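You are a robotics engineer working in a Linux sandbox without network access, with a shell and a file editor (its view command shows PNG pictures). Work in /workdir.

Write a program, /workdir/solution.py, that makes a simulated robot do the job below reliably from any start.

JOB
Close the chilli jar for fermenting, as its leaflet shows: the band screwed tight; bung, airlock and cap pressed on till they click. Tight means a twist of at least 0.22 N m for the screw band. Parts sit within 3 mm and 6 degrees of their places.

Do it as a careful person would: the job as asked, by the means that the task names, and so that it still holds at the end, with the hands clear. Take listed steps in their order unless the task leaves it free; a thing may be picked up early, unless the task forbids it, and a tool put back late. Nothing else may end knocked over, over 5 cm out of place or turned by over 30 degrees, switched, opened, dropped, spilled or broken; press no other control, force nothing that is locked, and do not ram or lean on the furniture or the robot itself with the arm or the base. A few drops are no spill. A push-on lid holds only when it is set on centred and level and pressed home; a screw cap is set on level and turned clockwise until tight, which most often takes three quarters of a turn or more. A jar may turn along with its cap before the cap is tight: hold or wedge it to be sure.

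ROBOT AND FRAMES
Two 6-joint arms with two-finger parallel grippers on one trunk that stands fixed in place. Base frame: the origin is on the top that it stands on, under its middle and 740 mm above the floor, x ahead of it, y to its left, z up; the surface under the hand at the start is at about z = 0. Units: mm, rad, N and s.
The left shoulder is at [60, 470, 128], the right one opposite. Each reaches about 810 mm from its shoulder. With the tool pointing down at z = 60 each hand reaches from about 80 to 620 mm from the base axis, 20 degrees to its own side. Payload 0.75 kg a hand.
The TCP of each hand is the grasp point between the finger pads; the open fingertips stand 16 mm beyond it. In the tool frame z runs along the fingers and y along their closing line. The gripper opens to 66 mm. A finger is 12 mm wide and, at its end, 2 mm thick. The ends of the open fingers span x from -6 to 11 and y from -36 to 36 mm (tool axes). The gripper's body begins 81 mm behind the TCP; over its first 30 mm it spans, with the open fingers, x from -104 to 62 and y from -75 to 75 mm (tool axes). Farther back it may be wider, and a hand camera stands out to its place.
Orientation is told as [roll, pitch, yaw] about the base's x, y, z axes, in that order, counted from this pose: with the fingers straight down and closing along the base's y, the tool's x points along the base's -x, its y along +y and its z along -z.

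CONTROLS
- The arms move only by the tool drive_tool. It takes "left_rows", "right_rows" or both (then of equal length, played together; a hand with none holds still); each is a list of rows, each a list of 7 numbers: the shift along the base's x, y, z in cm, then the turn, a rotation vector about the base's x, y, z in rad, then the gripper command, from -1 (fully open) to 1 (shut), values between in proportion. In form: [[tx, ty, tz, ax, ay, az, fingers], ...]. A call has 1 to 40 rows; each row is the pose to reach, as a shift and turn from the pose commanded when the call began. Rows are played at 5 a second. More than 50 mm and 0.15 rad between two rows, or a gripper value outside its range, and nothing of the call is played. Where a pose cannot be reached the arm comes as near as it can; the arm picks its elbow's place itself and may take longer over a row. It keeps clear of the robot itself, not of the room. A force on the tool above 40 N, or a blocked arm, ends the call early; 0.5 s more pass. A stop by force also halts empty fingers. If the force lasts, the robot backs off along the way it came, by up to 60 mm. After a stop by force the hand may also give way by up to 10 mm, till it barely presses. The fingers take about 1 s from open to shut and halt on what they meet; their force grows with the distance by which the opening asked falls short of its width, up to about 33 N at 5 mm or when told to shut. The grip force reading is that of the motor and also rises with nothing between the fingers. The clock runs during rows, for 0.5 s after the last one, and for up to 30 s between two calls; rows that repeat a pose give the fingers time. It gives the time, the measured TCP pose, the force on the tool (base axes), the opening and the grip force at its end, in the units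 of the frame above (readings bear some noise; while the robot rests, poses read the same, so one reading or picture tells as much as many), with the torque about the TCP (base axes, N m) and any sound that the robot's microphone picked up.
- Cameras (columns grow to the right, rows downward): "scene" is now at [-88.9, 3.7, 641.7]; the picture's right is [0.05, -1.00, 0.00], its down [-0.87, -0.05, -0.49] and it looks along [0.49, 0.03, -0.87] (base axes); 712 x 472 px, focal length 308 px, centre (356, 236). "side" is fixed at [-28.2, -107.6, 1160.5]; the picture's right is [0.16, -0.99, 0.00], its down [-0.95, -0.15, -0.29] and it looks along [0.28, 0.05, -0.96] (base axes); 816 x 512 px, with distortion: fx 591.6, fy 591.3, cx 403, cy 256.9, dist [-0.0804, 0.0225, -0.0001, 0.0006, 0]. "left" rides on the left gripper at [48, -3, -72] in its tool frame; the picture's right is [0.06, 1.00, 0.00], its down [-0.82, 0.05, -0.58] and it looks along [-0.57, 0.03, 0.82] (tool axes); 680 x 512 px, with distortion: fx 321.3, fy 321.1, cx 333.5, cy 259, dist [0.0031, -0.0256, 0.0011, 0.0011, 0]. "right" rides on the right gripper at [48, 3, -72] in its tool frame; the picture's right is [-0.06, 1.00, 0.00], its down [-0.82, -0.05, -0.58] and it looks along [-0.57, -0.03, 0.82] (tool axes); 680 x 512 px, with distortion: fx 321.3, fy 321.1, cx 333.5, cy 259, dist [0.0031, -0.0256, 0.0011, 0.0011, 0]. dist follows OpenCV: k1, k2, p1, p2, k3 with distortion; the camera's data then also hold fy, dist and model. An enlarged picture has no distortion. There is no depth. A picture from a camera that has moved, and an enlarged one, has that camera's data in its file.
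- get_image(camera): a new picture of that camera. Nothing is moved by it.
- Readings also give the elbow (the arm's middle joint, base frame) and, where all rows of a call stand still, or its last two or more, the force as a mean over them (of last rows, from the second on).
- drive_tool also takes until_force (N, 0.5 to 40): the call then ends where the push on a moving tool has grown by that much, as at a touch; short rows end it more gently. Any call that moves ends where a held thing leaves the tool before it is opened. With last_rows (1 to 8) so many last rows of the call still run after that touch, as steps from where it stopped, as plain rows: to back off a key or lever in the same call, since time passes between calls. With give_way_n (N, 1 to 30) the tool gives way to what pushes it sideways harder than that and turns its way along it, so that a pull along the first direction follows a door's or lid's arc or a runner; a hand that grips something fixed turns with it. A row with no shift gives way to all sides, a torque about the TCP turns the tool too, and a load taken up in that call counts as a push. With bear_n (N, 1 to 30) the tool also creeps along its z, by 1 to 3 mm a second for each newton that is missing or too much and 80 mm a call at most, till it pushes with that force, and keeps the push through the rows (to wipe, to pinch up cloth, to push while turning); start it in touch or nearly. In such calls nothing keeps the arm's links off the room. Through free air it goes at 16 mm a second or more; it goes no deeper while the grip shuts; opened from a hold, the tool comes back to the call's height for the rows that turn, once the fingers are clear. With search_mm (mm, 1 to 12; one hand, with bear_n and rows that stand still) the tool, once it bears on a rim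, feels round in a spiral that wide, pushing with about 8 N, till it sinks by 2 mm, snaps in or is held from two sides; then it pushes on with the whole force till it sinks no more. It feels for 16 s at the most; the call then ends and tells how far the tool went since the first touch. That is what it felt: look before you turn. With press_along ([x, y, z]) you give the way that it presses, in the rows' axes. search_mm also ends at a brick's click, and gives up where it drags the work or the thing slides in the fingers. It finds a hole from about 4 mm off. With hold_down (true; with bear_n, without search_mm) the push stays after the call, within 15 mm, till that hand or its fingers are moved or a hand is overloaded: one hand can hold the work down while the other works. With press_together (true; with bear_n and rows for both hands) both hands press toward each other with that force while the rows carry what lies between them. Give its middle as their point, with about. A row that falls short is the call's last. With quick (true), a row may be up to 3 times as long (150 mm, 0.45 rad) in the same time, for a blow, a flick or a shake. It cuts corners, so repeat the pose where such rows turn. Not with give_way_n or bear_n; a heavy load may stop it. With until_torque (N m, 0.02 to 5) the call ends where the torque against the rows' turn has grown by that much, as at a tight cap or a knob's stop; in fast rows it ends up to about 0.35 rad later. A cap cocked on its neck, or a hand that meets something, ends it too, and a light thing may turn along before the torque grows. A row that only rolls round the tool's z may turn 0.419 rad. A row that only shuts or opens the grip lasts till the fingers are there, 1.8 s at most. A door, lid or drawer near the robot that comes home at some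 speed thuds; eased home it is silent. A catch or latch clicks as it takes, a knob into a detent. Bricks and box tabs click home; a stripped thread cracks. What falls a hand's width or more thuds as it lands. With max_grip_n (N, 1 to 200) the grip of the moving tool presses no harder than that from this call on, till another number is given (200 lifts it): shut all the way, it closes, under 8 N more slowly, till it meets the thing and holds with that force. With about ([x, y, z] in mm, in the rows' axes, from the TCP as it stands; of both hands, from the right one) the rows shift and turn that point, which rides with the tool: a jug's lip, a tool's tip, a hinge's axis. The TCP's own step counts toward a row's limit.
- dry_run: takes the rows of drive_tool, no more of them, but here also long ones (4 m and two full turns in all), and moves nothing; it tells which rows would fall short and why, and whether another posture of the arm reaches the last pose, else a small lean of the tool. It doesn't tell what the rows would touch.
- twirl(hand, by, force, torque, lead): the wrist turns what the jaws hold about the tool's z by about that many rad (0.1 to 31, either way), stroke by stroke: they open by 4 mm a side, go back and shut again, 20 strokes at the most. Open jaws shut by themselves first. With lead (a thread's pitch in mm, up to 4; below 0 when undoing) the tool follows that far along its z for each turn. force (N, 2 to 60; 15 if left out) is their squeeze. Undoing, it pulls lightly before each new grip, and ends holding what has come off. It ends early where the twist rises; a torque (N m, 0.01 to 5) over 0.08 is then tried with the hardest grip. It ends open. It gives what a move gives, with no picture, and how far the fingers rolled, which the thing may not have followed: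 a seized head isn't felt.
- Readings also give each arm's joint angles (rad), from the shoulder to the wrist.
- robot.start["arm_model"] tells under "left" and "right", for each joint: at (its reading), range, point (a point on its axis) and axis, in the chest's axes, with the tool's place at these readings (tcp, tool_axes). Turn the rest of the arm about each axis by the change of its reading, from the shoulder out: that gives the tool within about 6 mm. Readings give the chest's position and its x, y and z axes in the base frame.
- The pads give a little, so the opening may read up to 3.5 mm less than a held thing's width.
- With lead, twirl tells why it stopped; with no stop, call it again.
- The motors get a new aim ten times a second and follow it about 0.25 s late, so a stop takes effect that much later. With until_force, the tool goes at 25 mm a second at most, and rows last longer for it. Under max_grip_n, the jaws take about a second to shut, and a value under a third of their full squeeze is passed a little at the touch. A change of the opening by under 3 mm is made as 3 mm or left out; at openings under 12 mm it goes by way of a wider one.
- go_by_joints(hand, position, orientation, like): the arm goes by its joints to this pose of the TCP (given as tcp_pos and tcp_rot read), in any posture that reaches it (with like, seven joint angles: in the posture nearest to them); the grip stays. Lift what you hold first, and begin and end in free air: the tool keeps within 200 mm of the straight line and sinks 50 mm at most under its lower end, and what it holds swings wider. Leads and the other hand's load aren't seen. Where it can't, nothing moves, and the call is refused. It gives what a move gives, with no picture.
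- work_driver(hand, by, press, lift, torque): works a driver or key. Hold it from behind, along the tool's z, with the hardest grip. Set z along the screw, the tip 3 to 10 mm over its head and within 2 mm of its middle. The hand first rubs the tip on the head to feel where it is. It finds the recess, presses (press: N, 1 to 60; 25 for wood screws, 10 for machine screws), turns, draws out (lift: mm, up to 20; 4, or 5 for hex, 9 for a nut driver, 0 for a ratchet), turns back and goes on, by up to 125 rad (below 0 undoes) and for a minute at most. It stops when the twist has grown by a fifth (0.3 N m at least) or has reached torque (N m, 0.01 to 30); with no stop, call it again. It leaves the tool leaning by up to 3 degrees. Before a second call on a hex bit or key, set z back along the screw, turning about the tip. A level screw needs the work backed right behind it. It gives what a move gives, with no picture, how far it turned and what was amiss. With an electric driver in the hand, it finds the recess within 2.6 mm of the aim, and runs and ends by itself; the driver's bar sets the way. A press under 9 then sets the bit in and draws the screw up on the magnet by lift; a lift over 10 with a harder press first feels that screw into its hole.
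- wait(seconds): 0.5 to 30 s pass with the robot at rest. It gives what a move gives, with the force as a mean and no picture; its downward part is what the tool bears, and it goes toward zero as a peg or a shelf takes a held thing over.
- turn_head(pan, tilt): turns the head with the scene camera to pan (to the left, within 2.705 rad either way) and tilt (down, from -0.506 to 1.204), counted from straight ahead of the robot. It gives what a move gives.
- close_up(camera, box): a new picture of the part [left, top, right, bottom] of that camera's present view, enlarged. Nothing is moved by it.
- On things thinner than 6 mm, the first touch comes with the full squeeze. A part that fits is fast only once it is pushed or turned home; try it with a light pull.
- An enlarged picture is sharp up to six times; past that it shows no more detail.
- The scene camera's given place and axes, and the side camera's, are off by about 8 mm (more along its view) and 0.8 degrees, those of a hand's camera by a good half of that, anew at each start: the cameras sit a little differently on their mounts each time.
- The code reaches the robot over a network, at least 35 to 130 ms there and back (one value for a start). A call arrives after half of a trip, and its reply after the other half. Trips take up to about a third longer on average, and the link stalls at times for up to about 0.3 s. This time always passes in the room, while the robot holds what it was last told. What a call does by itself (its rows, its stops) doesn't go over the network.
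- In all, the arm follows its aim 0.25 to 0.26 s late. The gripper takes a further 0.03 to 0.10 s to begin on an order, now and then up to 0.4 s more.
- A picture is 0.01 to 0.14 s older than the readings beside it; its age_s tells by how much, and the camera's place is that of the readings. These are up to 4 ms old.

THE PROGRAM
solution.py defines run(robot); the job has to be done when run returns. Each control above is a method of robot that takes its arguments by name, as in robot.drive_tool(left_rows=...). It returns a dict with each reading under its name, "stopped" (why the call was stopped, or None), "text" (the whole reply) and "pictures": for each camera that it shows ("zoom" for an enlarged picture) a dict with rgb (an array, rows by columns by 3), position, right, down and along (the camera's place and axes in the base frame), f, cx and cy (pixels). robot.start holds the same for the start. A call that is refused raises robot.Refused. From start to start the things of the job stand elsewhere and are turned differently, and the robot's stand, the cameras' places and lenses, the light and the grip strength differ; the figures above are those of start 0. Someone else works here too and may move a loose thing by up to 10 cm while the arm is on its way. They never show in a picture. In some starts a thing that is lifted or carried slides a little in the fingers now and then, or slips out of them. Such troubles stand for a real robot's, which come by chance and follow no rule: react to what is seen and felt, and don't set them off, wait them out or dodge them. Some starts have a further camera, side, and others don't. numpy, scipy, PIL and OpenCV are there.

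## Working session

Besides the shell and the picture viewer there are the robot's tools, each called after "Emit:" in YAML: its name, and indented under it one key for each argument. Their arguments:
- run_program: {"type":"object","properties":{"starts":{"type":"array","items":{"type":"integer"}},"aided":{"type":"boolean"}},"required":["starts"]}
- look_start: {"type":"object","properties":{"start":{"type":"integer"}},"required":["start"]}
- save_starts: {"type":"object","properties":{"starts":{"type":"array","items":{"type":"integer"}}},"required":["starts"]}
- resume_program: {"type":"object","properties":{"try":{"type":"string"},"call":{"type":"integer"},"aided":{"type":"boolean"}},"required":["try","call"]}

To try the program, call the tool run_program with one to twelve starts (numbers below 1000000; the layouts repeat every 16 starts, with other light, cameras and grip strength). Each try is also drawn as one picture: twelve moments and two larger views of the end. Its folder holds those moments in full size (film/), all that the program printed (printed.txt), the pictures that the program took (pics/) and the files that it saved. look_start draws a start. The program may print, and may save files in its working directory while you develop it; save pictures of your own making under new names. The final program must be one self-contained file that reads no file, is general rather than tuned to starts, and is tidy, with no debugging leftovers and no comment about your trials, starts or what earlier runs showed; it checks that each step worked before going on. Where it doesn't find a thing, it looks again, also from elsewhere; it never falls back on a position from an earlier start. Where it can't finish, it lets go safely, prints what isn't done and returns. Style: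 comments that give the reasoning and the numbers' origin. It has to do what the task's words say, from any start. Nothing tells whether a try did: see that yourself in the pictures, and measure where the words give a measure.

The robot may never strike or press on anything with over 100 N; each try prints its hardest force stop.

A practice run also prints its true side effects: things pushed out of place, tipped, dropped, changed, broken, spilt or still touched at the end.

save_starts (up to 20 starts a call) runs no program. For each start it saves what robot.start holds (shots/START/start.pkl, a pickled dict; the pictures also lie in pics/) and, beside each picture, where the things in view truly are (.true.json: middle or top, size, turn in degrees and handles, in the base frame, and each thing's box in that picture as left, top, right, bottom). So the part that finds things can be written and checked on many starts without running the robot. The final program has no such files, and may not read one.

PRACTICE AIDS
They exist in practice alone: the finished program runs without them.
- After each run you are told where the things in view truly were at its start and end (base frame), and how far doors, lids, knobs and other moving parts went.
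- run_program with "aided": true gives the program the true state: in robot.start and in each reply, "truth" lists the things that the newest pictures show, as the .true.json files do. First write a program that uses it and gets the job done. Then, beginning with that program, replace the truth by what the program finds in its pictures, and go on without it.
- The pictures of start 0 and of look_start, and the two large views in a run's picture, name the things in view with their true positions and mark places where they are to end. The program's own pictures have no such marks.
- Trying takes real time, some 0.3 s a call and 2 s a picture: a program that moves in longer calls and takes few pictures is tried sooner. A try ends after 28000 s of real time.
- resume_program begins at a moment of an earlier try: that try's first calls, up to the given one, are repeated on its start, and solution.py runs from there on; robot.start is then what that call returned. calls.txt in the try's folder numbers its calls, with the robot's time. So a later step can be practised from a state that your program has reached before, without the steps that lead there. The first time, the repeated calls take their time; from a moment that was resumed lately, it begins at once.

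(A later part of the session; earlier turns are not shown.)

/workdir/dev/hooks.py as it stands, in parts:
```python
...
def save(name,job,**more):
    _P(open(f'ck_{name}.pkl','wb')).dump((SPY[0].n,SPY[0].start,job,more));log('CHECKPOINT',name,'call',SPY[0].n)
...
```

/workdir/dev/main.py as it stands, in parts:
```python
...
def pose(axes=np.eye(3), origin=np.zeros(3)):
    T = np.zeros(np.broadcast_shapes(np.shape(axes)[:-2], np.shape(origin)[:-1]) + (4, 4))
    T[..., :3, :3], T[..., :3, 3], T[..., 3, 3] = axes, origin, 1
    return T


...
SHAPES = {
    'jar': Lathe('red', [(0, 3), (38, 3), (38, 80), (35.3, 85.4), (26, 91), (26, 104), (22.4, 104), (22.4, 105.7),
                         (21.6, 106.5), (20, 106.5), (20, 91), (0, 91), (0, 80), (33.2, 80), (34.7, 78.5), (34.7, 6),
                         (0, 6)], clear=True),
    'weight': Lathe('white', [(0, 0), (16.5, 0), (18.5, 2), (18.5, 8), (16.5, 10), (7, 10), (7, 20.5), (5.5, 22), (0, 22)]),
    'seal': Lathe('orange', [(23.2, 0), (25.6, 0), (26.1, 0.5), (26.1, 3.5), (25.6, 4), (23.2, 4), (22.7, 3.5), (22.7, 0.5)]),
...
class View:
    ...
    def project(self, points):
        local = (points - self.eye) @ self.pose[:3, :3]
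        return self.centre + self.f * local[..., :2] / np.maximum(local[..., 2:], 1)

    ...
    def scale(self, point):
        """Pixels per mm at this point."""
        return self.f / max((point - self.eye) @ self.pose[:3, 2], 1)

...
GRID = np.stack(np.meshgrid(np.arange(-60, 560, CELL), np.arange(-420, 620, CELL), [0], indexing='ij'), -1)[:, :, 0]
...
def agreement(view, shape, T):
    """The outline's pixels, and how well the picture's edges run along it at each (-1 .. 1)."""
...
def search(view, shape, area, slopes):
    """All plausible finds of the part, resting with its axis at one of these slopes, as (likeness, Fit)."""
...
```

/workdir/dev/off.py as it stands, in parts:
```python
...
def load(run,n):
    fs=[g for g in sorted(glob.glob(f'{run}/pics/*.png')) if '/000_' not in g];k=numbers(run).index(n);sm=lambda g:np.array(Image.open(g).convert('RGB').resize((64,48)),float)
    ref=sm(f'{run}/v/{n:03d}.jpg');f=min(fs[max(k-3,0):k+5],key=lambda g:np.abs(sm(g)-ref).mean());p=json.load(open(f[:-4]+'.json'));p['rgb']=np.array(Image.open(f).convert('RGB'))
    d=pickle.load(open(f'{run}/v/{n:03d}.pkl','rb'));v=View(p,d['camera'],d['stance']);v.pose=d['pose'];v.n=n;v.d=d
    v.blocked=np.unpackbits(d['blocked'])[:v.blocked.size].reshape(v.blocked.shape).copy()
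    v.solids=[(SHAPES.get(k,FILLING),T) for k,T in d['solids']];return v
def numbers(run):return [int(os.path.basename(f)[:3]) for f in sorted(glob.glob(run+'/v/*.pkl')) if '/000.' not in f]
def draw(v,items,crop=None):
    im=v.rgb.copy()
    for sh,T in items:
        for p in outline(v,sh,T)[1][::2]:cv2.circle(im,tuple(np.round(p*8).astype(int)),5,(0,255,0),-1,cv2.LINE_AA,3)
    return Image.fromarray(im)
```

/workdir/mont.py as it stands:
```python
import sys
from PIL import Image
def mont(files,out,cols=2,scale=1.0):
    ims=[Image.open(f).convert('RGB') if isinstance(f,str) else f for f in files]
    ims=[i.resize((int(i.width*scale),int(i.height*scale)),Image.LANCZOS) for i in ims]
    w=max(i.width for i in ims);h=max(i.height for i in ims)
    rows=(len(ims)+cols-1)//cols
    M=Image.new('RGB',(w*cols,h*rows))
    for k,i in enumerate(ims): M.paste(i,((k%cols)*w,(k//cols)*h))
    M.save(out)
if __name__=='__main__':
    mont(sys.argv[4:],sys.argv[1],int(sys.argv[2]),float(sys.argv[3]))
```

View /workdir/tmp/a.png

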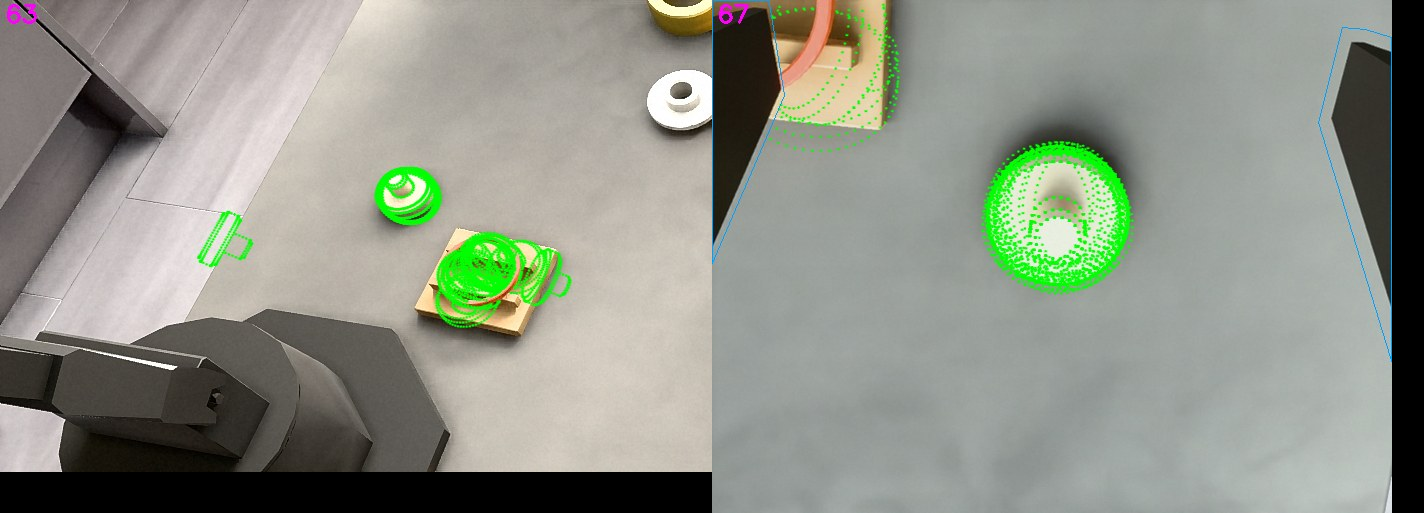

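```bash
cd /workdir && cat > tmp/t1.py <<'E'
exec(open('/workdir/dev/off.py').read())
run='/workdir/runs/033_start58'
print(numbers(run)[:30])
sh=SHAPES['weight']
ims=[]
for n in (63,67,74,81):
    v=load(run,n)
    v.solids=[s for s in v.solids if s[0] is not sh]
    area=norm(GRID-[262,462,0],axis=-1)<40
    for sl in (0,np.pi,2.3):
        for score,f in search(v,sh,area,[sl]):
            px,e=agreement(v,sh,f.pose)
            print(n,sl,round(score,2),round(f.support,2),f.pose[:3,3],f.pose[:3,2],round(e.mean(),2),len(e),round((e-0.25).sum(),1))
            if n in(63,67) and sl<3.2 and sl!=2.3:
                im=draw(v,[(sh,f.pose)]);c=v.project(f.pose[:3,3]);s=int(35*v.scale(f.pose[:3,3]));ims.append(im.crop((c[0]-s,c[1]-s,c[0]+s,c[1]+s)).resize((400,400)))
    if n in (63,67):
        c=v.project(np.array([262,462,10.]));s=int(35*v.scale(np.array([262,462,10.])));ims.append(Image.fromarray(v.rgb).crop((c[0]-s,c[1]-s,c[0]+s,c[1]+s)).resize((400,400)))
W=Image.new('RGB',(1200,400*((len(ims)+2)//3)))
for i,im in enumerate(ims):W.paste(im,(400*(i%3),400*(i//3)))
W.save('/workdir/tmp/a.png')
E
python3 tmp/t1.py
```

```text
[6, 7, 8, 9, 10, 11, 15, 18, 20, 23, 25, 31, 34, 36, 39, 41, 48, 52, 56, 59, 63, 67, 70, 74, 77, 81, 84, 88, 91, 95]
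63 0 0.77 0.67 [263.23 461.84   1.15] [-0.  0.  1.] 0.77 422 217.4
63 0 0.76 0.67 [262.06 460.37   3.18] [-0.  0.  1.] 0.76 420 215.3
63 0 0.76 0.67 [264.39 463.29  -0.88] [-0.01 -0.    1.  ] 0.76 422 216.2
63 0 0.76 0.67 [260.51 458.41   5.88] [-0.  0.  1.] 0.76 419 213.8
63 0 0.76 0.67 [261.91 460.18   3.44] [-0.  0.  1.] 0.76 420 215.4
63 0 0.76 0.67 [264.36 463.26  -0.83] [-0.01 -0.    1.  ] 0.76 422 216.7
63 0 0.77 0.66 [265.97 465.3   -3.64] [-0.01 -0.    1.  ] 0.77 424 218.8
63 3.141592653589793 0.86 0.72 [260.13 458.    16.53] [-0. -0. -1.] 0.86 303 185.7
63 3.141592653589793 0.86 0.71 [259.06 456.65  18.43] [-0.   -0.01 -1.  ] 0.86 303 185.3
63 3.141592653589793 0.86 0.73 [261.87 460.19  13.44] [ 0. -0. -1.] 0.86 303 186.1
63 3.141592653589793 0.86 0.7 [257.35 454.49  21.47] [-0.   -0.01 -1.  ] 0.86 303 185.1
63 3.141592653589793 0.03 0.23 [243.24 458.78  17.68] [-0. -0. -1.] 0.23 303 -5.5
63 3.141592653589793 0.86 0.73 [261.92 460.26  13.35] [ 0. -0. -1.] 0.86 303 186.1
63 3.141592653589793 0.86 0.72 [262.75 461.28  11.91] [ 0. -0. -1.] 0.86 303 186.1
63 2.3 0.74 0.41 [255.51 452.76  15.02] [ 0.49  0.56 -0.67] 0.74 298 147.3
63 2.3 0.72 0.38 [255.77 451.5   15.77] [ 0.4   0.63 -0.67] 0.72 299 141.5
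63 2.3 0.71 0.35 [255.   453.21  14.8 ] [ 0.63  0.4  -0.67] 0.71 301 139.2
63 2.3 0.71 0.38 [257.69 451.73  16.53] [ 0.16  0.73 -0.67] 0.71 302 139.1
63 2.3 0.75 0.4 [253.88 450.72  17.78] [ 0.49  0.56 -0.67] 0.75 297 148.1
63 2.3 0.7 0.36 [253.12 448.27  19.95] [ 0.39  0.64 -0.67] 0.7 299 134.6
63 2.3 0.71 0.34 [253.03 450.7   18.17] [ 0.63  0.4  -0.67] 0.71 301 137.7
63 2.3 0.7 0.38 [256.17 449.83  19.21] [ 0.16  0.73 -0.67] 0.7 301 136.8
63 2.3 0.75 0.41 [258.27 456.25  10.37] [ 0.5   0.56 -0.67] 0.75 298 147.9
63 2.3 0.77 0.38 [260.03 457.03   9.53] [ 0.4   0.63 -0.67] 0.77 299 155.2
63 2.3 0.71 0.37 [257.47 456.19  10.63] [ 0.62  0.41 -0.67] 0.71 301 139.6
63 2.3 0.73 0.38 [260.   454.77  12.18] [ 0.17  0.73 -0.67] 0.73 302 145.0
63 2.3 0.73 0.4 [249.78 445.09  24.85] [ 0.47  0.58 -0.67] 0.73 297 142.0
63 2.3 0.7 0.38 [250.19 444.39  25.02] [ 0.37  0.65 -0.67] 0.7 299 133.8
63 2.3 0.68 0.37 [253.59 446.73  23.68] [ 0.16  0.73 -0.67] 0.68 302 129.7
63 2.3 0.69 0.35 [250.06 446.23  26.35] [ 0.64  0.39 -0.67] 0.69 301 132.9
63 2.3 0.25 0.3 [251.46 453.86  16.65] [-0.55  0.5  -0.67] 0.5 351 87.4
63 2.3 0.33 0.3 [253.71 453.48  19.88] [-0.25  0.71 -0.66] 0.42 303 50.3
63 2.3 0.7 0.38 [256.54 450.33  18.6 ] [ 0.15  0.73 -0.67] 0.7 301 135.2
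63 2.3 0.39 0.3 [254.66 453.07  19.17] [-0.13  0.74 -0.66] 0.43 303 54.6
63 2.3 0.73 0.38 [259.63 454.41  12.65] [ 0.18  0.72 -0.67] 0.73 302 145.8
63 2.3 0.69 0.39 [260.8  454.46  12.35] [ 0.06  0.74 -0.67] 0.69 302 132.6
63 2.3 0.67 0.36 [261.7  454.53  11.88] [-0.02  0.75 -0.66] 0.67 303 126.1
63 2.3 0.75 0.39 [259.22 456.13  10.29] [ 0.41  0.62 -0.67] 0.75 298 150.0
63 2.3 0.76 0.41 [260.67 459.15   6.48] [ 0.5   0.55 -0.67] 0.76 298 151.2
63 2.3 0.7 0.38 [260.23 459.52   6.04] [ 0.61  0.42 -0.67] 0.7 301 134.8
63 2.3 0.68 0.4 [263.92 462.18   4.55] [ 0.4   0.63 -0.67] 0.68 298 128.6
63 2.3 0.58 0.38 [260.58 461.5    7.65] [ 0.7   0.27 -0.66] 0.58 303 100.2
67 0 0.62 0.54 [263.48 462.47   0.04] [-0. -0.  1.] 0.62 417 154.0
67 0 0.12 0.13 [252.76 465.83  -3.41] [-0.  0.  1.] 0.27 416 6.3
67 0 0.62 0.54 [263.48 462.47   0.04] [-0. -0.  1.] 0.62 417 154.0
67 0 0.62 0.54 [263.5  462.47   0.  ] [-0. -0.  1.] 0.62 417 154.0
67 0 0.62 0.54 [263.49 462.47   0.02] [-0. -0.  1.] 0.62 417 153.8
67 0 0.62 0.54 [263.47 462.47   0.07] [-0. -0.  1.] 0.62 417 154.0
67 3.141592653589793 0.79 0.66 [263.44 462.47  10.14] [ 0.  0. -1.] 0.79 294 159.1
67 3.141592653589793 0.79 0.66 [263.44 462.47  10.14] [ 0. -0. -1.] 0.79 294 159.1
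67 3.141592653589793 0.79 0.66 [263.44 462.47  10.15] [ 0.  0. -1.] 0.79 294 159.1
67 3.141592653589793 0.79 0.66 [263.45 462.47  10.1 ] [ 0.  0. -1.] 0.79 294 159.0
67 3.141592653589793 0.79 0.66 [263.45 462.47  10.11] [ 0.  0. -1.] 0.79 294 159.0
67 3.141592653589793 0.79 0.66 [263.43 462.46  10.18] [ 0.  0. -1.] 0.79 294 159.4
67 2.3 0.63 0.38 [258.77 461.77  10.74] [ 0.73  0.15 -0.67] 0.63 298 114.6
67 2.3 0.61 0.38 [259.69 462.44   8.65] [ 0.74  0.01 -0.67] 0.61 297 108.0
67 2.3 0.64 0.38 [258.74 463.07  10.79] [ 0.73 -0.13 -0.67] 0.64 298 116.4
67 2.3 0.57 0.32 [256.35 463.8   16.73] [ 0.67 -0.32 -0.67] 0.57 298 96.2
67 2.3 0.51 0.3 [258.23 457.97  12.5 ] [ 0.53  0.53 -0.67] 0.51 299 77.8
67 2.3 0.5 0.29 [258.73 457.37  12.01] [ 0.48  0.57 -0.66] 0.5 300 74.0
67 2.3 0.57 0.33 [257.11 460.13  18.02] [ 0.69  0.3  -0.67] 0.57 298 94.0
67 2.3 0.38 0.24 [262.48 458.82   7.45] [ 0.21  0.72 -0.67] 0.38 292 38.6
67 2.3 0.49 0.27 [258.18 464.89  18.8 ] [ 0.53 -0.53 -0.66] 0.49 298 72.3
67 2.3 0.47 0.25 [259.06 465.9   16.69] [ 0.43 -0.61 -0.67] 0.47 299 65.3
67 2.3 0.55 0.32 [257.05 464.68  18.16] [ 0.69 -0.29 -0.67] 0.55 298 89.2
67 2.3 0.46 0.25 [260.19 468.66  11.03] [ 0.34 -0.67 -0.66] 0.46 296 61.6
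67 2.3 0.63 0.37 [258.69 462.8   10.79] [ 0.74 -0.09 -0.67] 0.63 298 114.6
67 2.3 0.56 0.34 [257.13 460.15  17.87] [ 0.69  0.29 -0.66] 0.56 298 93.2
67 2.3 0.63 0.38 [258.81 461.76  10.64] [ 0.73  0.15 -0.67] 0.63 298 114.6
67 2.3 0.64 0.38 [258.77 463.07  10.72] [ 0.73 -0.13 -0.67] 0.64 298 116.5
67 2.3 0.64 0.38 [258.76 463.06  10.73] [ 0.73 -0.13 -0.67] 0.64 298 116.4
67 2.3 0.61 0.38 [259.72 462.44   8.58] [ 0.74  0.01 -0.67] 0.61 297 107.5
67 2.3 0.58 0.32 [256.38 463.77  16.67] [ 0.67 -0.31 -0.67] 0.58 298 97.0
67 2.3 0.63 0.38 [258.8  461.77  10.66] [ 0.73  0.14 -0.67] 0.63 298 114.6
67 2.3 0.47 0.28 [253.25 465.24  28.03] [ 0.55 -0.5  -0.67] 0.47 298 66.3
67 2.3 0.49 0.27 [255.06 459.49  23.83] [ 0.58  0.47 -0.67] 0.49 298 71.7
67 2.3 0.51 0.26 [258.13 465.12  19.32] [ 0.5  -0.56 -0.66] 0.51 299 76.8
67 2.3 0.58 0.32 [256.36 463.78  16.76] [ 0.67 -0.32 -0.67] 0.58 298 97.1
74 0 0.62 0.54 [263.34 462.25  -0.03] [-0. -0.  1.] 0.62 417 155.6
74 0 0.13 0.14 [252.75 465.67  -4.3 ] [-0.  0.  1.] 0.27 416 9.4
74 0 0.62 0.54 [263.33 462.25  -0.01] [-0. -0.  1.] 0.62 417 155.6
74 0 0.62 0.54 [263.35 462.25  -0.07] [-0. -0.  1.] 0.62 417 155.3
74 0 0.62 0.54 [263.35 462.25  -0.06] [-0. -0.  1.] 0.62 417 155.8
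74 0 0.62 0.54 [263.33 462.25   0.01] [-0. -0.  1.] 0.62 417 155.5
74 3.141592653589793 0.8 0.66 [263.29 462.24  10.08] [ 0.  0. -1.] 0.8 294 160.3
74 3.141592653589793 0.8 0.66 [263.3  462.24  10.08] [ 0.  0. -1.] 0.8 294 160.3
74 3.141592653589793 0.8 0.66 [263.29 462.24  10.09] [ 0.  0. -1.] 0.8 294 160.3
74 3.141592653589793 0.8 0.66 [263.31 462.24  10.03] [ 0.  0. -1.] 0.8 294 160.3
74 3.141592653589793 0.8 0.67 [263.31 462.24  10.03] [ 0.  0. -1.] 0.8 294 160.3
74 3.141592653589793 0.8 0.66 [263.29 462.24  10.11] [ 0.  0. -1.] 0.8 294 161.1
74 2.3 0.64 0.38 [258.6  461.56  10.79] [ 0.73  0.14 -0.67] 0.64 298 117.1
74 2.3 0.63 0.38 [259.49 462.22   8.77] [ 0.74  0.   -0.67] 0.63 297 111.5
74 2.3 0.64 0.37 [258.53 462.85  10.95] [ 0.73 -0.13 -0.67] 0.64 298 115.4
74 2.3 0.57 0.33 [256.99 459.94  17.93] [ 0.69  0.29 -0.67] 0.57 298 94.0
74 2.3 0.52 0.3 [258.06 457.83  12.39] [ 0.54  0.52 -0.67] 0.52 299 80.2
74 2.3 0.49 0.29 [258.56 457.19  11.9 ] [ 0.49  0.57 -0.66] 0.49 299 71.5
74 2.3 0.56 0.33 [256.98 459.94  17.95] [ 0.69  0.29 -0.67] 0.56 298 93.8
74 2.3 0.39 0.24 [262.16 458.67   7.6 ] [ 0.22  0.71 -0.67] 0.39 293 40.3
74 2.3 0.5 0.27 [258.07 464.75  18.84] [ 0.52 -0.53 -0.67] 0.5 298 74.5
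74 2.3 0.48 0.3 [258.67 467.44  11.7 ] [ 0.48 -0.58 -0.66] 0.48 300 68.9
74 2.3 0.56 0.33 [256.96 464.49  18.04] [ 0.69 -0.29 -0.67] 0.56 298 92.8
74 2.3 0.48 0.26 [259.62 468.28  11.15] [ 0.39 -0.65 -0.66] 0.48 304 69.0
74 2.3 0.63 0.38 [259.5  462.26   8.74] [ 0.74 -0.   -0.67] 0.63 298 113.0
74 2.3 0.64 0.38 [258.63 461.57  10.69] [ 0.73  0.14 -0.67] 0.64 298 116.6
74 2.3 0.57 0.33 [256.32 460.94  16.55] [ 0.67  0.31 -0.67] 0.57 298 95.1
74 2.3 0.64 0.37 [258.57 462.84  10.84] [ 0.73 -0.13 -0.67] 0.64 298 115.5
74 2.3 0.64 0.37 [258.56 462.85  10.87] [ 0.73 -0.13 -0.67] 0.64 298 115.6
74 2.3 0.56 0.33 [257.01 464.5   17.88] [ 0.69 -0.29 -0.67] 0.56 298 93.1
74 2.3 0.63 0.38 [259.5  462.27   8.73] [ 0.74 -0.01 -0.67] 0.63 298 112.6
74 2.3 0.5 0.3 [258.3  466.88  11.69] [ 0.52 -0.53 -0.67] 0.5 299 75.5
74 2.3 0.5 0.27 [258.04 464.74  18.96] [ 0.52 -0.53 -0.66] 0.5 298 74.4
74 2.3 0.51 0.27 [254.71 459.54  24.23] [ 0.6   0.45 -0.67] 0.51 298 77.2
74 2.3 0.49 0.26 [257.93 464.87  19.64] [ 0.5  -0.56 -0.66] 0.49 299 71.4
74 2.3 0.56 0.33 [256.96 464.53  18.16] [ 0.68 -0.3  -0.67] 0.56 298 92.7
81 0 0.63 0.54 [263.45 462.44  -0.09] [-0. -0.  1.] 0.63 417 158.3
81 0 0.08 0.13 [255.51 468.85  -9.49] [-0. -0.  1.] 0.17 417 -32.8
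81 0 0.63 0.54 [263.45 462.44  -0.08] [-0. -0.  1.] 0.63 417 158.4
81 0 0.63 0.54 [263.46 462.44  -0.13] [-0. -0.  1.] 0.63 417 158.1
81 0 0.63 0.54 [263.46 462.44  -0.13] [-0. -0.  1.] 0.63 417 158.0
81 0 0.63 0.54 [263.44 462.44  -0.05] [-0. -0.  1.] 0.63 417 158.4
81 3.141592653589793 0.8 0.67 [263.4  462.43  10.02] [ 0.  0. -1.] 0.8 294 163.1
81 3.141592653589793 0.8 0.67 [263.4  462.43  10.02] [ 0.  0. -1.] 0.8 294 163.1
81 3.141592653589793 0.8 0.67 [263.4  462.43  10.04] [ 0.  0. -1.] 0.8 294 163.1
81 3.141592653589793 0.8 0.67 [263.42 462.43   9.97] [ 0.  0. -1.] 0.8 294 162.7
81 3.141592653589793 0.8 0.67 [263.41 462.43  10.  ] [ 0.  0. -1.] 0.8 294 162.6
81 3.141592653589793 0.81 0.67 [263.39 462.43  10.06] [ 0.  0. -1.] 0.81 294 163.6
81 2.3 0.63 0.38 [259.61 462.37   8.65] [ 0.74  0.01 -0.67] 0.63 298 113.7
81 2.3 0.65 0.38 [258.65 463.    10.82] [ 0.73 -0.13 -0.67] 0.65 298 118.7
81 2.3 0.55 0.32 [257.05 464.65  17.97] [ 0.69 -0.29 -0.67] 0.55 298 90.1
81 2.3 0.58 0.34 [256.42 461.09  16.45] [ 0.67  0.31 -0.67] 0.58 298 97.1
81 2.3 0.52 0.3 [258.07 458.12  12.48] [ 0.54  0.51 -0.67] 0.52 299 79.7
81 2.3 0.5 0.3 [258.65 457.41  11.92] [ 0.49  0.57 -0.66] 0.5 299 74.7
81 2.3 0.57 0.34 [256.39 461.14  16.54] [ 0.67  0.31 -0.67] 0.57 298 96.6
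81 2.3 0.39 0.24 [262.28 458.84   7.43] [ 0.23  0.71 -0.67] 0.39 293 41.4
81 2.3 0.5 0.27 [258.18 464.87  18.63] [ 0.53 -0.53 -0.67] 0.5 298 74.8
81 2.3 0.49 0.3 [258.38 467.4   12.57] [ 0.49 -0.56 -0.66] 0.49 299 70.6
81 2.3 0.55 0.32 [257.03 464.68  18.15] [ 0.68 -0.29 -0.67] 0.55 298 90.7
81 2.3 0.47 0.25 [259.96 468.45  11.25] [ 0.35 -0.66 -0.66] 0.47 297 65.2
81 2.3 0.65 0.38 [258.73 461.77  10.62] [ 0.73  0.14 -0.67] 0.65 298 117.9
81 2.3 0.63 0.38 [259.64 462.37   8.57] [ 0.74  0.01 -0.67] 0.63 298 113.0
81 2.3 0.58 0.34 [256.45 461.15  16.36] [ 0.68  0.3  -0.67] 0.58 298 97.1
81 2.3 0.65 0.38 [258.68 463.01  10.73] [ 0.73 -0.13 -0.67] 0.65 298 118.1
81 2.3 0.65 0.38 [258.68 463.01  10.75] [ 0.73 -0.13 -0.67] 0.65 298 118.3
81 2.3 0.63 0.38 [259.64 462.37   8.59] [ 0.74  0.01 -0.67] 0.63 298 113.7
81 2.3 0.58 0.33 [256.21 463.59  16.92] [ 0.68 -0.3  -0.67] 0.58 298 99.7
81 2.3 0.64 0.38 [258.73 461.75  10.65] [ 0.73  0.14 -0.67] 0.64 298 117.1
81 2.3 0.5 0.27 [258.15 464.88  18.74] [ 0.53 -0.53 -0.66] 0.5 298 74.2
81 2.3 0.49 0.28 [254.88 459.6   24.09] [ 0.59  0.46 -0.67] 0.49 299 71.7
81 2.3 0.43 0.25 [253.48 467.8   26.51] [ 0.33 -0.67 -0.67] 0.43 294 51.7
81 2.3 0.57 0.33 [257.03 460.06  18.15] [ 0.68  0.3  -0.67] 0.57 298 94.6
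```

View /workdir/tmp/a.png

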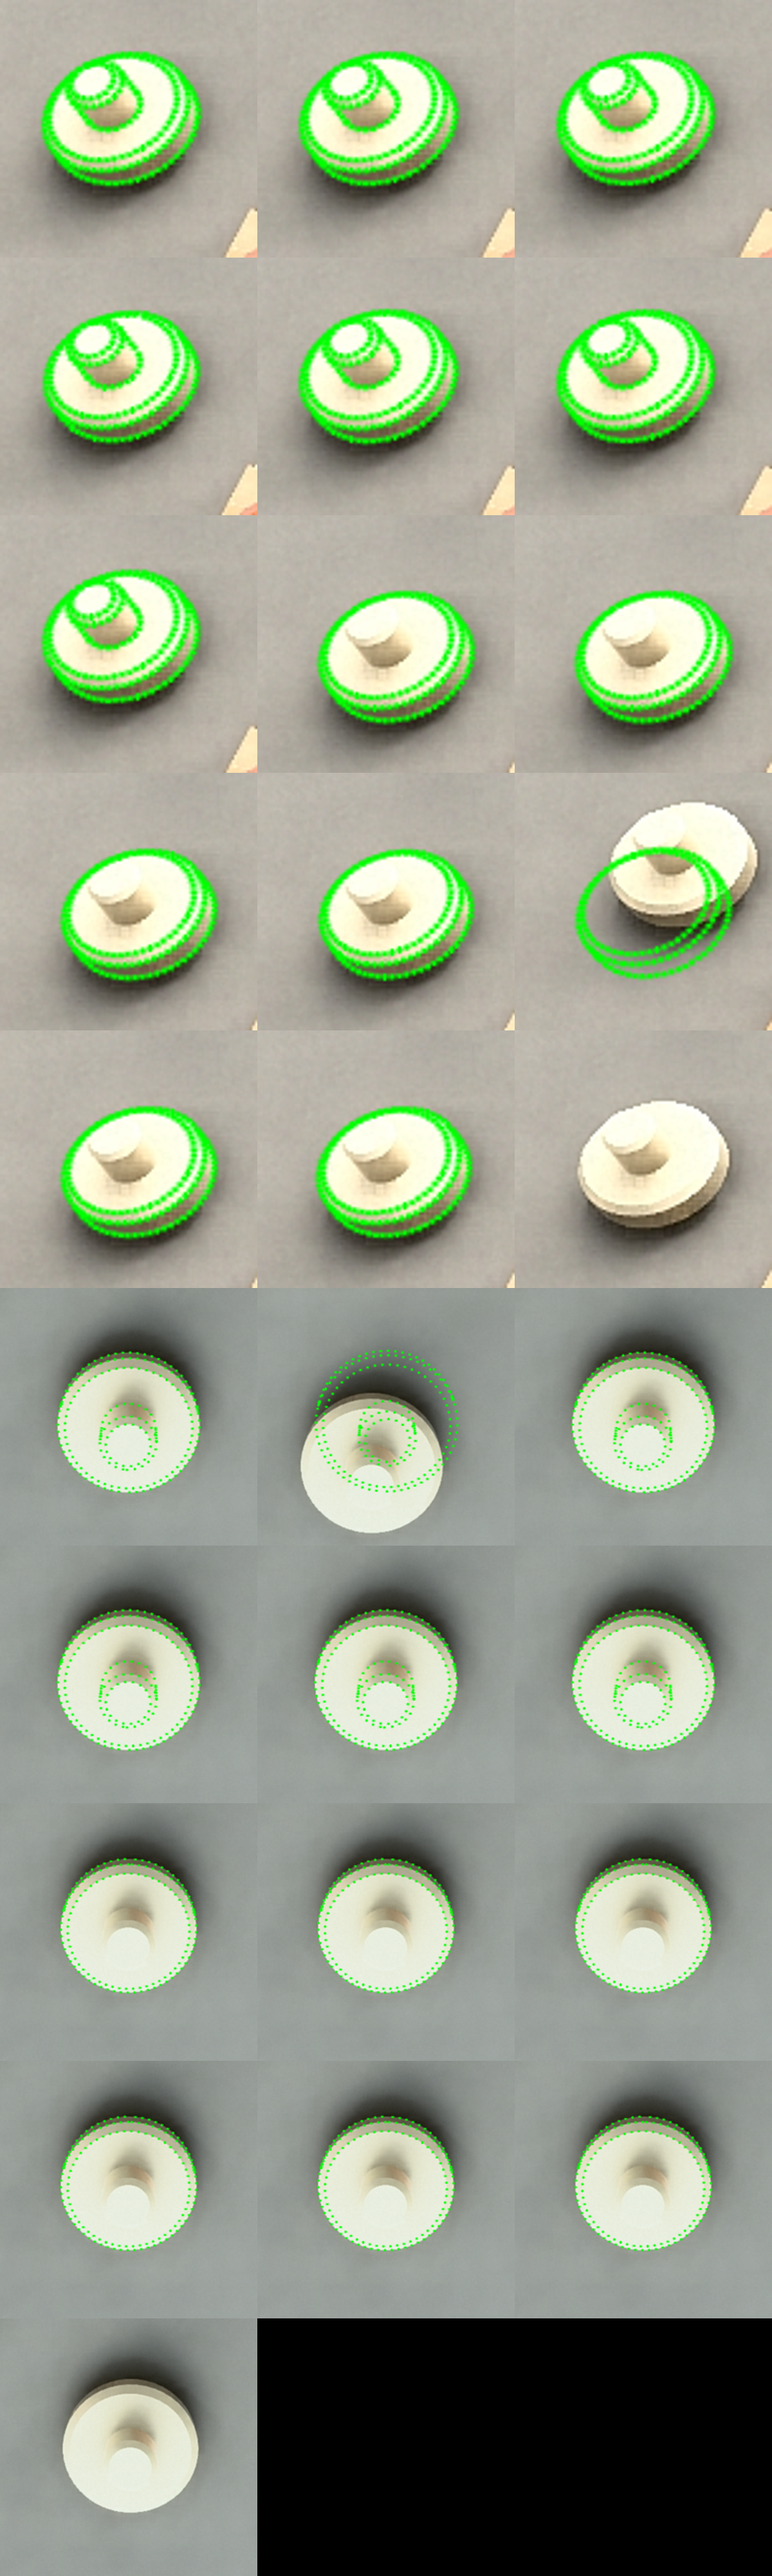

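```bash
cd /workdir && cat src/e_arm.py | sed -n 1,200p
```

```text
# ---------------------------------------------------------------- moving one arm

def tool_reading(reply, side):
    axes = Rotation.from_euler('xyz', reply[side + '_tcp_rot']).as_matrix() @ DOWNWARD
    return pose(axes, np.array(reply[side + '_tcp_pos']))


Grasp = namedtuple('Grasp', 'cost arm hold width tool')  # hold: the part's pose in the tool frame


class Arm:
    """Moves the true tool along true paths, through joints that stick."""

    # A joint follows its aim only once the aim leads by this much (found by stepping to and fro).
    STICTION = np.array([4.5, 8.5, 7.5, 2.0, 2.5, 4.0]) / 1000
    DROOP = np.array([0, 14, 11, 0, 0, 0]) / 1000  # and gravity holds it this far past its aim
    STIFFNESS = np.array([43, 265, 227, 10, 37, 10.4])  # N m per rad between a joint and its aim
    WIDEST = 66.0

    def __init__(self, robot, side, survey):
        self.robot, self.side, self.survey, self.chain = robot, side, survey, survey.chains[side]
        self.lead = np.zeros(6)  # how far each joint's aim is ahead of it, within its stiction
        self.strain = np.zeros(6)  # and how much farther, while the tool pushes on something
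        self.q = self.chain.solve(tool_reading(robot.start, side))
        self.grip, self.gripped = -1.0, 0.0  # the gripper's command, and its opening when it last took hold
        self.held, self.hold = None, None  # the thing in the fingers, and its pose in the tool frame
        self.span = 0.0  # its width there, unsqueezed
        self.clicks = 0
        self.fumbles, self.mishaps = 0, []  # mishaps in this hold, and the joint angles of all so far
        self.note(robot.start)

    @property
    def tool(self):
        return self.survey.tool(self.side, self.q)

    @property
    def grasp(self):
        return Grasp(0, self, self.hold, self.span, self.tool)

    @property
    def load(self):
        """The held thing as balls in the tool frame."""
        return np.c_[self.held.corners(self.hold), np.full(16, 2.0)] if self.held else np.zeros((0, 4))

    @property
    def empty(self):
        """Fingers that have lost their thing close; on a soft one they only creep by a little."""
        return self.width < 0.5 * self.gripped

    def note_joints(self, q):
        self.lead = np.clip(self.lead - (q - self.q), -self.STICTION, self.STICTION)
        self.q = q

    def note(self, reply):
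        self.note_joints(self.chain.solve(tool_reading(reply, self.side)))
        self.width = reply[self.side + '_grip_width']
        self.force = np.array(reply.get(self.side + '_mean force', reply[self.side + '_wrist_force']))
        self.torque = np.array(reply[self.side + '_torque'])
        self.clicks += any(sound in str(reply.get('heard')) for sound in ('click', 'snap'))

    def drive(self, rows, **options):
        """rows: shifts in mm and rotation vectors."""
        rows = [[*map(float, row[:3] / 10), *map(float, row[3:]), float(self.grip)] for row in np.array(rows, float)]
        try:
            reply = self.robot.drive_tool(**{self.side + '_rows': rows}, **options)
        except self.robot.Refused as refusal:
            reply = {**self.robot.wait(seconds=0.5), 'stopped': str(refusal)}
        self.note(reply)
        return reply

    def play(self, path, push=None, **options):
        """Run through these joint angles, one a row, with each aim leading its joint's motion.

        With push (a force), the aims are set off as far as the joints will give under that force,
        so that the tool presses that way and no other.
        """
        start, lead, aims = self.q, self.lead, []
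        origin = self.chain.tool(start + lead + self.strain - self.DROOP)
        strain = np.zeros(6) if push is None else self.levers() @ push / self.STIFFNESS
        for k, (q, step) in enumerate(zip(path, np.diff([start, *path], axis=0) + (strain - self.strain) / len(path))):
            lead = lead + (np.sign(step) * self.STICTION - lead) * np.minimum(np.abs(step) / 0.0008, 1) ** 2
            aims.append(q + lead + self.strain + (strain - self.strain) * (k + 1) / len(path) - self.DROOP)
        aim, aims = aims[-1], self.chain.tool(aims + aims[-1:])
        self.lead = lead + path[-1] - start  # note() takes off what the joints really did
        reply = self.drive(np.c_[aims[:, :3, 3] - origin[:3, 3], rotvec(aims[:, :3, :3] @ origin[:3, :3].T)], **options)
        # A joint that has come along is at the edge of its stiction, whatever the sums say.
        dragged = (np.abs(self.q - start) > 0.004) & (np.abs(lead) > 0.99 * self.STICTION)
        self.lead = np.where(dragged, lead, self.lead)
        self.strain = np.zeros(6) if push is None or reply['stopped'] else aim + self.DROOP - self.q - self.lead
        return reply

    def levers(self):
        """How far the TCP moves for each joint, in metres per rad."""
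        return (self.chain.tool(self.q + 1e-4 * np.eye(6)) - self.chain.tool(self.q))[:, :3, 3] * 10

    def spaced(self, corners, pace):
        """Joint angles along a polyline, at most pace mm and 0.1 rad of the tool's motion apart."""
        fine = np.vstack([np.linspace(a, b, 30) for a, b in zip(corners, corners[1:])])
        T = self.chain.tool(fine)
        turns = norm(rotvec(T[1:, :3, :3] @ np.swapaxes(T[:-1, :3, :3], 1, 2)), axis=1)
        rows = np.r_[0, np.cumsum(np.maximum(norm(np.diff(T[:, :3, 3], axis=0), axis=1) / pace, turns / 0.1) + 1e-9)]
        n = int(rows[-1]) + 1
        # The first and last rows are half as long, for a soft start and stop.
        marks = np.r_[(np.arange(n) + 0.5) * rows[-1] / n, rows[-1]]
        return np.stack([np.interp(marks, rows, joint) for joint in fine.T], 1)

    def travel(self, corners):
        """Go through free air. A call lands some 4 % of its length off, so a long way ends with a short call."""
        path = self.spaced([self.q, *corners], 35)
        ends = [*range(20, len(path) - 4, 20), *([len(path) - 3] if len(path) > 6 else [])]
        for piece in np.split(path, ends):
            self.demand(self.play(self.spaced([self.q, piece[0]], 25)[:-1].tolist() + piece.tolist()))

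    def glide(self, T, pace=15.0, **options):
        """One straight move of the true tool to the pose T."""
        here = self.tool
        shift, turn = T[:3, 3] - here[:3, 3], rotvec(T[:3, :3] @ here[:3, :3].T)
        n = int(max(norm(shift) / pace, norm(turn) / 0.08, 4 * ('push' in options or self.strain.any()))) + 1
        share = np.arange(1, n + 1)[:, None] / n
        poses = pose(rot(share * turn) @ here[:3, :3], here[:3, 3] + share * shift)
        return self.play(self.survey.joints(self.side, poses), **options)

    def miss(self, T):
        """How far the tool is from T: sideways and in height (mm), and turned (rad)."""
        off = T[:3, 3] - self.tool[:3, 3]
        return norm(off[:2]), abs(off[2]), norm(rotvec(T[:3, :3] @ self.tool[:3, :3].T))

    def go(self, T, within=2.0, pace=15.0):
        for _ in range(5):
            self.demand(self.glide(T, pace))
            sideways, height, turn = self.miss(T)
            if sideways < within and height < within + 0.5 and turn < 0.01 + 0.005 * within:
                return
        if max(sideways, height) > within + 3:
            raise Trouble('the %s arm does not get to its pose' % self.side)

    def lower(self, T, push=0.0):
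        """Sink to T from above, 4 mm at a time, so that a touch stays gentle; return the height that is left."""
        heights = [self.tool[2, 3] - T[2, 3]]
        while heights[-1] > 0.6 and (len(heights) < 3 or heights[-3] - heights[-1] > 1):
            self.demand(self.glide(shifted(T, Z * max(heights[-1] - 4, 0)), 5, push=-Z * push))
            heights.append(self.tool[2, 3] - T[2, 3])
        return heights[-1]

    def nestle(self, T, radius):
        """Circle twice about T under a light push, so that a part that rests on an edge slips in."""
        turns = np.linspace(0, 4 * np.pi, 19)[1:]
        around = spin(Z, turns)[..., 0] * radius * np.minimum(np.minimum(turns, turns[-1] - turns) / 2, 1)[:, None]
        height = max(self.tool[2, 3] - T[2, 3] - 2, 0)
        self.demand(self.play(self.survey.joints(self.side, shifted(T, around + Z * height)), -Z * 2))

    def bear(self, T, push, drop=0.4):
        """Push down with this force; the tool keeps to T but for its height, which is the work's."""
        return self.glide(shifted(T, Z * (self.tool[2, 3] - T[2, 3] - drop)), 4, push=-Z * push)

    def relax(self):
        """Stop pushing; a strained arm would spring aside when the fingers open."""
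        if self.strain.any():
            self.glide(self.tool)

    def demand(self, reply):
        if self.held and self.empty:
            raise Trouble('the %s has left the fingers' % self.held.name)
        if reply['stopped']:
            raise Trouble('the %s arm was stopped: %s' % (self.side, reply['stopped']))

    def open_to(self, width):
        self.grip = np.clip(1 - 2 * width / self.WIDEST, -1, 1)
        return self.drive(np.zeros((2, 6)))

    def squeeze(self, force):
        self.grip = 1.0
        self.drive(np.zeros((4, 6)), max_grip_n=force)
        self.gripped = self.width

    def look(self, points=None):
        """A picture from this hand; an enlarged one if there are points to frame."""
        if points is None:
            picture = self.robot.get_image(camera=self.side)['pictures'][self.side]
        else:
            lens = self.robot.start['pictures'][self.side]
            local = apply(inv(self.survey.camera(self.side, self.q)), points)
            box = frame_box(lens, [lens['cx'], lens['cy']] + lens['f'] * local[:, :2] / np.maximum(local[:, 2:], 1))
            picture = self.robot.close_up(camera=self.side, box=box)['pictures']['zoom']
        self.note_joints(self.chain.solve(camera_pose(picture) @ inv(self.survey.mounts[self.side])))
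        view = View(picture, self.side, self.q)
        view.pose = self.survey.camera(self.side, self.q)
        Fingers(self.width).cover(view, self.tool)
        return view


def frame_box(lens, pixels):
    """A box of the picture's own proportions around these pixels, enlarging five times at most."""
    size = np.array(lens['rgb'].shape[1::-1])
    low, high = np.clip(pixels.min(0), 0, size), np.clip(pixels.max(0), 0, size)
    half = np.clip(((high - low) / size).max(), 0.2, 1) * size / 2
    middle = np.clip((low + high) / 2, half, size - half)
    return [int(v) for v in (*(middle - half), *(middle + half))]
```

```bash
cd /workdir && for s in 56 61 62 63 69; do echo "== $s"; grep -a "twist" runs/033_start$s/log.txt | awk '{printf "%s/%.2f/%.1f ", $3,$4,$5} END {print ""}' | cut -c1-900; done; grep -a -B3 -A12 "twist" runs/033_start56/log.txt | tail -60 | cut -c1-200
```

```text
== 56
0.09/2.25/0.2 0.09/2.16/0.3 0.13/2.08/0.6 0.1/1.99/0.7 0.1/1.80/0.8 0.12/1.60/0.8 0.12/1.63/0.6 0.07/1.43/0.6 0.1/1.14/0.8 0.12/0.95/0.6 0.05/0.74/0.5 0.13/0.25/0.4 0.09/0.13/0.3 0.22/0.01/0.6 0.34/0.12/1.4 0.33/0.11/2.2 
== 61
0.08/2.72/0.7 0.03/2.43/0.6 0.11/2.26/0.4 0.08/2.26/0.5 0.09/2.08/0.6 0.09/1.98/0.8 0.09/1.88/1.0 0.09/1.77/0.9 0.05/1.66/1.2 0.07/1.45/1.3 0.02/1.22/1.7 0.09/1.21/1.7 0.03/0.99/1.9 0.07/0.78/1.9 0.07/0.36/1.9 0.33/0.16/1.8 0.36/0.08/0.7 
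== 62
0.17/2.03/0.6 0.2/1.69/0.3 0.16/1.38/0.4 0.18/1.21/0.5 0.22/1.15/1.0 0.22/1.06/1.2 0.24/0.94/1.0 0.29/0.68/0.9 0.22/0.80/1.1 0.21/0.54/1.9 0.29/0.40/2.3 0.23/0.29/2.4 0.2/0.31/2.1 0.17/0.28/1.7 0.24/0.07/1.3 0.2/-0.33/0.7 0.32/-0.54/0.5 0.4/-0.66/0.5 0.46/-0.46/2.9 
== 63
0.19/2.28/1.1 0.17/2.19/1.1 0.15/1.90/1.0 0.17/1.78/1.0 0.16/1.58/0.9 0.11/1.47/0.8 0.1/1.27/0.7 0.16/1.06/0.8 0.19/0.96/0.8 0.13/0.76/0.8 0.12/0.65/0.8 0.17/0.45/0.7 0.17/0.45/0.6 0.11/0.23/0.6 0.17/0.13/0.5 0.47/0.05/1.1 0.5/-0.06/1.3 
== 69
0.15/4.19/1.8 0.14/3.99/2.0 0.16/3.89/1.8 0.17/3.64/1.2 0.14/3.54/1.3 0.16/3.43/1.4 0.14/3.05/0.6 0.13/2.94/0.6 0.13/3.03/0.7 0.15/2.84/0.5 0.19/2.73/0.7 0.18/2.52/0.8 0.19/2.33/0.9 0.12/2.30/0.8 0.21/2.00/1.4 0.16/1.91/1.1 0.15/1.71/1.2 0.16/1.60/1.4 0.11/1.33/0.6 0.14/1.33/0.6 0.17/1.12/0.7 0.14/0.74/0.2 0.17/0.63/0.3 0.13/0.62/0.2 0.14/0.42/0.2 0.13/0.32/0.4 0.13/-0.08/0.8 0.15/-0.08/1.0 0.2/-0.19/1.1 0.15/-0.39/1.4 0.14/-0.58/0.3 0.15/-0.68/0.6 0.14/-0.79/0.8 0.12/-0.88/0.9 0.55/-1.06/0.9 0.51/-1.05/0.9 
  #336 t599 r n6 [-2.8  -5.38 -7.55]  p [122.7, -123.3, 131.7] F [-1.0, -3.6, 17.8] T [0.06, -0.48, -0.06] w 50.0 0.0
  #337 t601 r n6 [ -4.93  -4.07 -11.97]  p [122.5, -123.2, 131.4] F [2.3, 2.7, 39.7] T [-0.57, -0.76, 0.09] w 50.4 0.8
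twist 0.25 0.09 2.2471330177658047 0.23301640367763285
  #338 t603 r n6 [ 0.58 -0.05  0.23]  p [122.2, -123.2, 131.3] F [1.3, -2.1, 35.3] T [-0.35, -0.56, 0.09] w 50.4 1.0
twist 0.5 0.09 2.1610052534521174 0.3471074760685166
  #339 t605 r n6 [ 0.16 -0.05 -0.07]  p [122.0, -123.3, 131.2] F [1.3, -2.6, 35.5] T [-0.29, -0.37, 0.13] w 50.4 1.4
twist 0.75 0.13 2.0829924403128075 0.5540865834748118
  #340 t607 r n6 [ 0.27 -0.05 -0.29]  p [121.8, -123.2, 131.1] F [1.2, -1.6, 34.6] T [-0.18, -0.14, 0.1] w 50.4 1.0
twist 1.0 0.1 1.9858165710529647 0.6918849813601666
  #341 t608 r n6 [ 0.02 -0.03 -0.26]  p [121.7, -123.0, 130.9] F [1.1, 0.6, 37.1] T [0.03, -0.17, 0.1] w 50.4 1.2
twist 1.25 0.1 1.7987739312990527 0.7522160925725041
  #342 t610 r n6 [ 0.13 -0.08 -0.23]  p [121.7, -122.8, 130.7] F [1.8, 0.4, 37.9] T [0.25, -0.29, 0.12] w 50.4 0.8
twist 1.5 0.12 1.597425097625404 0.7698846040742827
  #343 t613 r n6 [-0.07 -0.2  -0.11]  p [121.6, -122.2, 130.6] F [-0.4, -2.5, 1.6] T [0.12, -0.03, 0.04] w 49.8 0.0 stops so far: 1, the hardest at 40 N stopped in row 6 (right hand): the force on the
TROUBLE the right arm was stopped: stopped in row 6 (right hand): the force on the tool passed its limit at 40 N (the readings are from after the stop); the commanded pose is now the measured one
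  #344 t614 r n4 [ 2.72  1.74 50.25]  p [122.3, -120.0, 173.7] F [-1.0, 0.8, -4.5] T [0.12, 0.03, 0.01] w 50.0 0.1 stops so far: 1, the hardest at 40 N stops so far=1, the hardest at 40 N
CHECKPOINT 344 call 344
STEP band t 614.0 cpu 75
  #345 t618 r n18 [  0.3   -3.76 -15.81]  p [125.2, -122.6, 167.8] F [-0.2, 1.9, 3.4] T [-0.1, 0.09, -0.16] w 50.0 0.0 stops so far: 1, the hardest at 40 N stops so far=1, the hardest at 40 N
  #346 t620 r n6 [-1.81  0.23 -0.85]  p [124.7, -122.9, 166.6] F [1.0, -1.5, 1.2] T [0.05, 0.06, -0.08] w 50.0 0.0 stops so far: 1, the hardest at 40 N stops so far=1, the hardest at 40 N
  #347 t621 r n2 [0. 0. 0.]  p [124.4, -123.2, 166.3] F [-0.6, -1.6, 0.1] T [0.06, -0.12, -0.09] w 65.9 0.1 stops so far: 1, the hardest at 40 N stops so far=1, the hardest at 40 N
  v348 jar sup 0.47 sh 0.99 at [ 119.1 -122.2   -1.5] ax [-0.3 -0.2 57.3] d [ 0.4  0.1 -1.4]
  v348 jar like 0.68
  v348 band sup 0.63 sh 0.96 at [ 118.7 -122.6   96.4] ax [-0.3  0.  57.3] d [ 0.   0.1 -0.6]
  v348 band like 0.87
--
LOWER [ 0.4 -0.1  2.8]
  #356 t635 r n6 [-3.46 -5.45 -8.32]  p [122.4, -122.7, 130.8] F [1.6, 0.5, 18.9] T [0.04, -0.54, 0.02] w 50.2 0.4 stops so far: 1, the hardest at 40 N stops so far=1, the hardest at 40 N
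  #357 t636 r n6 [ -2.99  -5.5  -12.07]  p [122.4, -122.9, 130.7] F [2.4, 3.1, 34.7] T [-0.29, -0.87, 0.12] w 50.2 0.5 stops so far: 1, the hardest at 40 N stops so far=1, the hardest at 40 N
twist 0.25 0.12 1.6261380998313086 0.5661620220898185
  #358 t638 r n6 [2.02 4.43 4.14]  p [122.3, -123.0, 130.5] F [1.6, -6.1, 26.7] T [-0.38, -0.43, 0.07] w 50.0 0.1 stops so far: 1, the hardest at 40 N stops so far=1, the hardest at 40 N
twist 0.5 0.07 1.4307059059213714 0.5997449817360152
  #359 t640 r n6 [-0.   -0.43 -0.93]  p [122.2, -123.2, 130.2] F [0.9, -4.8, 29.3] T [-0.52, -0.34, 0.1] w 49.8 0.0 stops so far: 1, the hardest at 40 N stops so far=1, the hardest at 40 N
twist 0.75 0.1 1.138385677328614 0.7552385714144992
  #360 t642 r n6 [0.17 0.51 0.38]  p [122.0, -123.1, 130.0] F [2.2, -0.3, 32.3] T [-0.78, -0.24, 0.12] w 50.2 0.4 stops so far: 1, the hardest at 40 N stops so far=1, the hardest at 40 N
twist 1.0 0.12 0.9531399386620762 0.6374878993953829
  #361 t644 r n6 [ 0.05 -0.86 -0.95]  p [121.9, -122.9, 129.8] F [1.9, -4.4, 31.4] T [-0.18, 0.0, 0.05] w 50.2 0.4 stops so far: 1, the hardest at 40 N stops so far=1, the hardest at 40 N
twist 1.25 0.05 0.7370535828050606 0.47869931913059355
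  #362 t646 r n6 [-0.33  0.88  0.48]  p [121.7, -122.7, 129.3] F [2.3, -0.7, 32.5] T [-0.01, -0.24, 0.13] w 50.2 0.0 stops so far: 1, the hardest at 40 N stops so far=1, the hardest at 40 N
twist 1.5 0.13 0.24605686488541778 0.42559471869786347
  #363 t648 r n6 [ 0.04 -2.06 -2.31]  p [121.7, -122.5, 129.2] F [2.3, 2.0, 35.7] T [0.14, -0.21, 0.09] w 50.2 0.2 stops so far: 1, the hardest at 40 N stops so far=1, the hardest at 40 N
twist 1.75 0.09 0.1281533796498877 0.3488778820790899
  #364 t650 r n6 [-0.3   1.8   1.74]  p [121.5, -122.2, 129.1] F [0.6, -2.3, 29.2] T [0.28, -0.5, 0.22] w 50.2 0.2 stops so far: 1, the hardest at 40 N stops so far=1, the hardest at 40 N
twist 2.0 0.22 0.01258842380221381 0.5742952428354728
  #365 t651 r n6 [ 0.07 -0.32 -0.39]  p [121.1, -121.3, 129.2] F [1.8, -1.4, 27.9] T [0.06, -0.38, 0.34] w 50.2 0.5 stops so far: 1, the hardest at 40 N stops so far=1, the hardest at 40 N
twist 2.12 0.34 0.11902494573263311 1.4360806833222604
  #366 t653 r n6 [0.05 0.08 0.27]  p [120.9, -120.5, 129.2] F [2.7, -0.3, 29.1] T [0.01, -0.25, 0.33] w 50.4 0.9 stops so far: 1, the hardest at 40 N stops so far=1, the hardest at 40 N
twist 2.24 0.33 0.11459831112594543 2.1890462634822874
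  #367 t655 r n6 [ 4.56 13.58 31.17]  p [121.2, -118.6, 129.8] F [0.2, 3.7, -2.2] T [-0.12, 0.03, -0.05] w 50.0 0.0 stops so far: 1, the hardest at 40 N stops so far=1, the hardest at 40 N
  #368 t656 r n4 [-0.02 -2.25 36.16]  p [120.9, -120.8, 164.4] F [0.8, 0.8, -5.0] T [0.15, 0.0, -0.13] w 50.0 0.1 stops so far: 1, the hardest at 40 N stops so far=1, the hardest at 40 N
CHECKPOINT 368 call 368
STEP band t 656.4 cpu 75
  #369 t659 r n8 [ 4.5  -0.61 -6.28]  p [123.1, -121.8, 163.9] F [-1.3, -3.8, -1.9] T [0.01, 0.05, 0.14] w 50.0 0.0 stops so far: 1, the hardest at 40 N stops so far=1, the hardest at 40 N
  #370 t660 r n5 [ 0.39 -0.38  0.27]  p [123.1, -122.9, 164.7] F [-0.9, -6.6, -3.0] T [0.08, 0.05, 0.1] w 50.0 0.1 stops so far: 1, the hardest at 40 N stops so far=1, the hardest at 40 N
  #371 t662 r n2 [0. 0. 0.]  p [123.4, -121.9, 164.6] F [-0.6, -3.6, -0.9] T [-0.14, 0.06, 0.08] w 65.9 0.1 stops so far: 1, the hardest at 40 N stops so far=1, the hardest at 40 N
  v372 jar sup 0.42 sh 0.99 at [ 118.5 -122.2    0.2] ax [-0.  -0.1 57.3] d [ 0.2 -0.1  0.3]
  v372 jar like 0.64
  v372 band sup 0.60 sh 0.97 at [ 118.6 -122.3   95.2] ax [-0.2 -0.2 57.3] d [ 0.4 -0.   0.1]
  v372 band like 0.84
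  v372 band like 0.84
```

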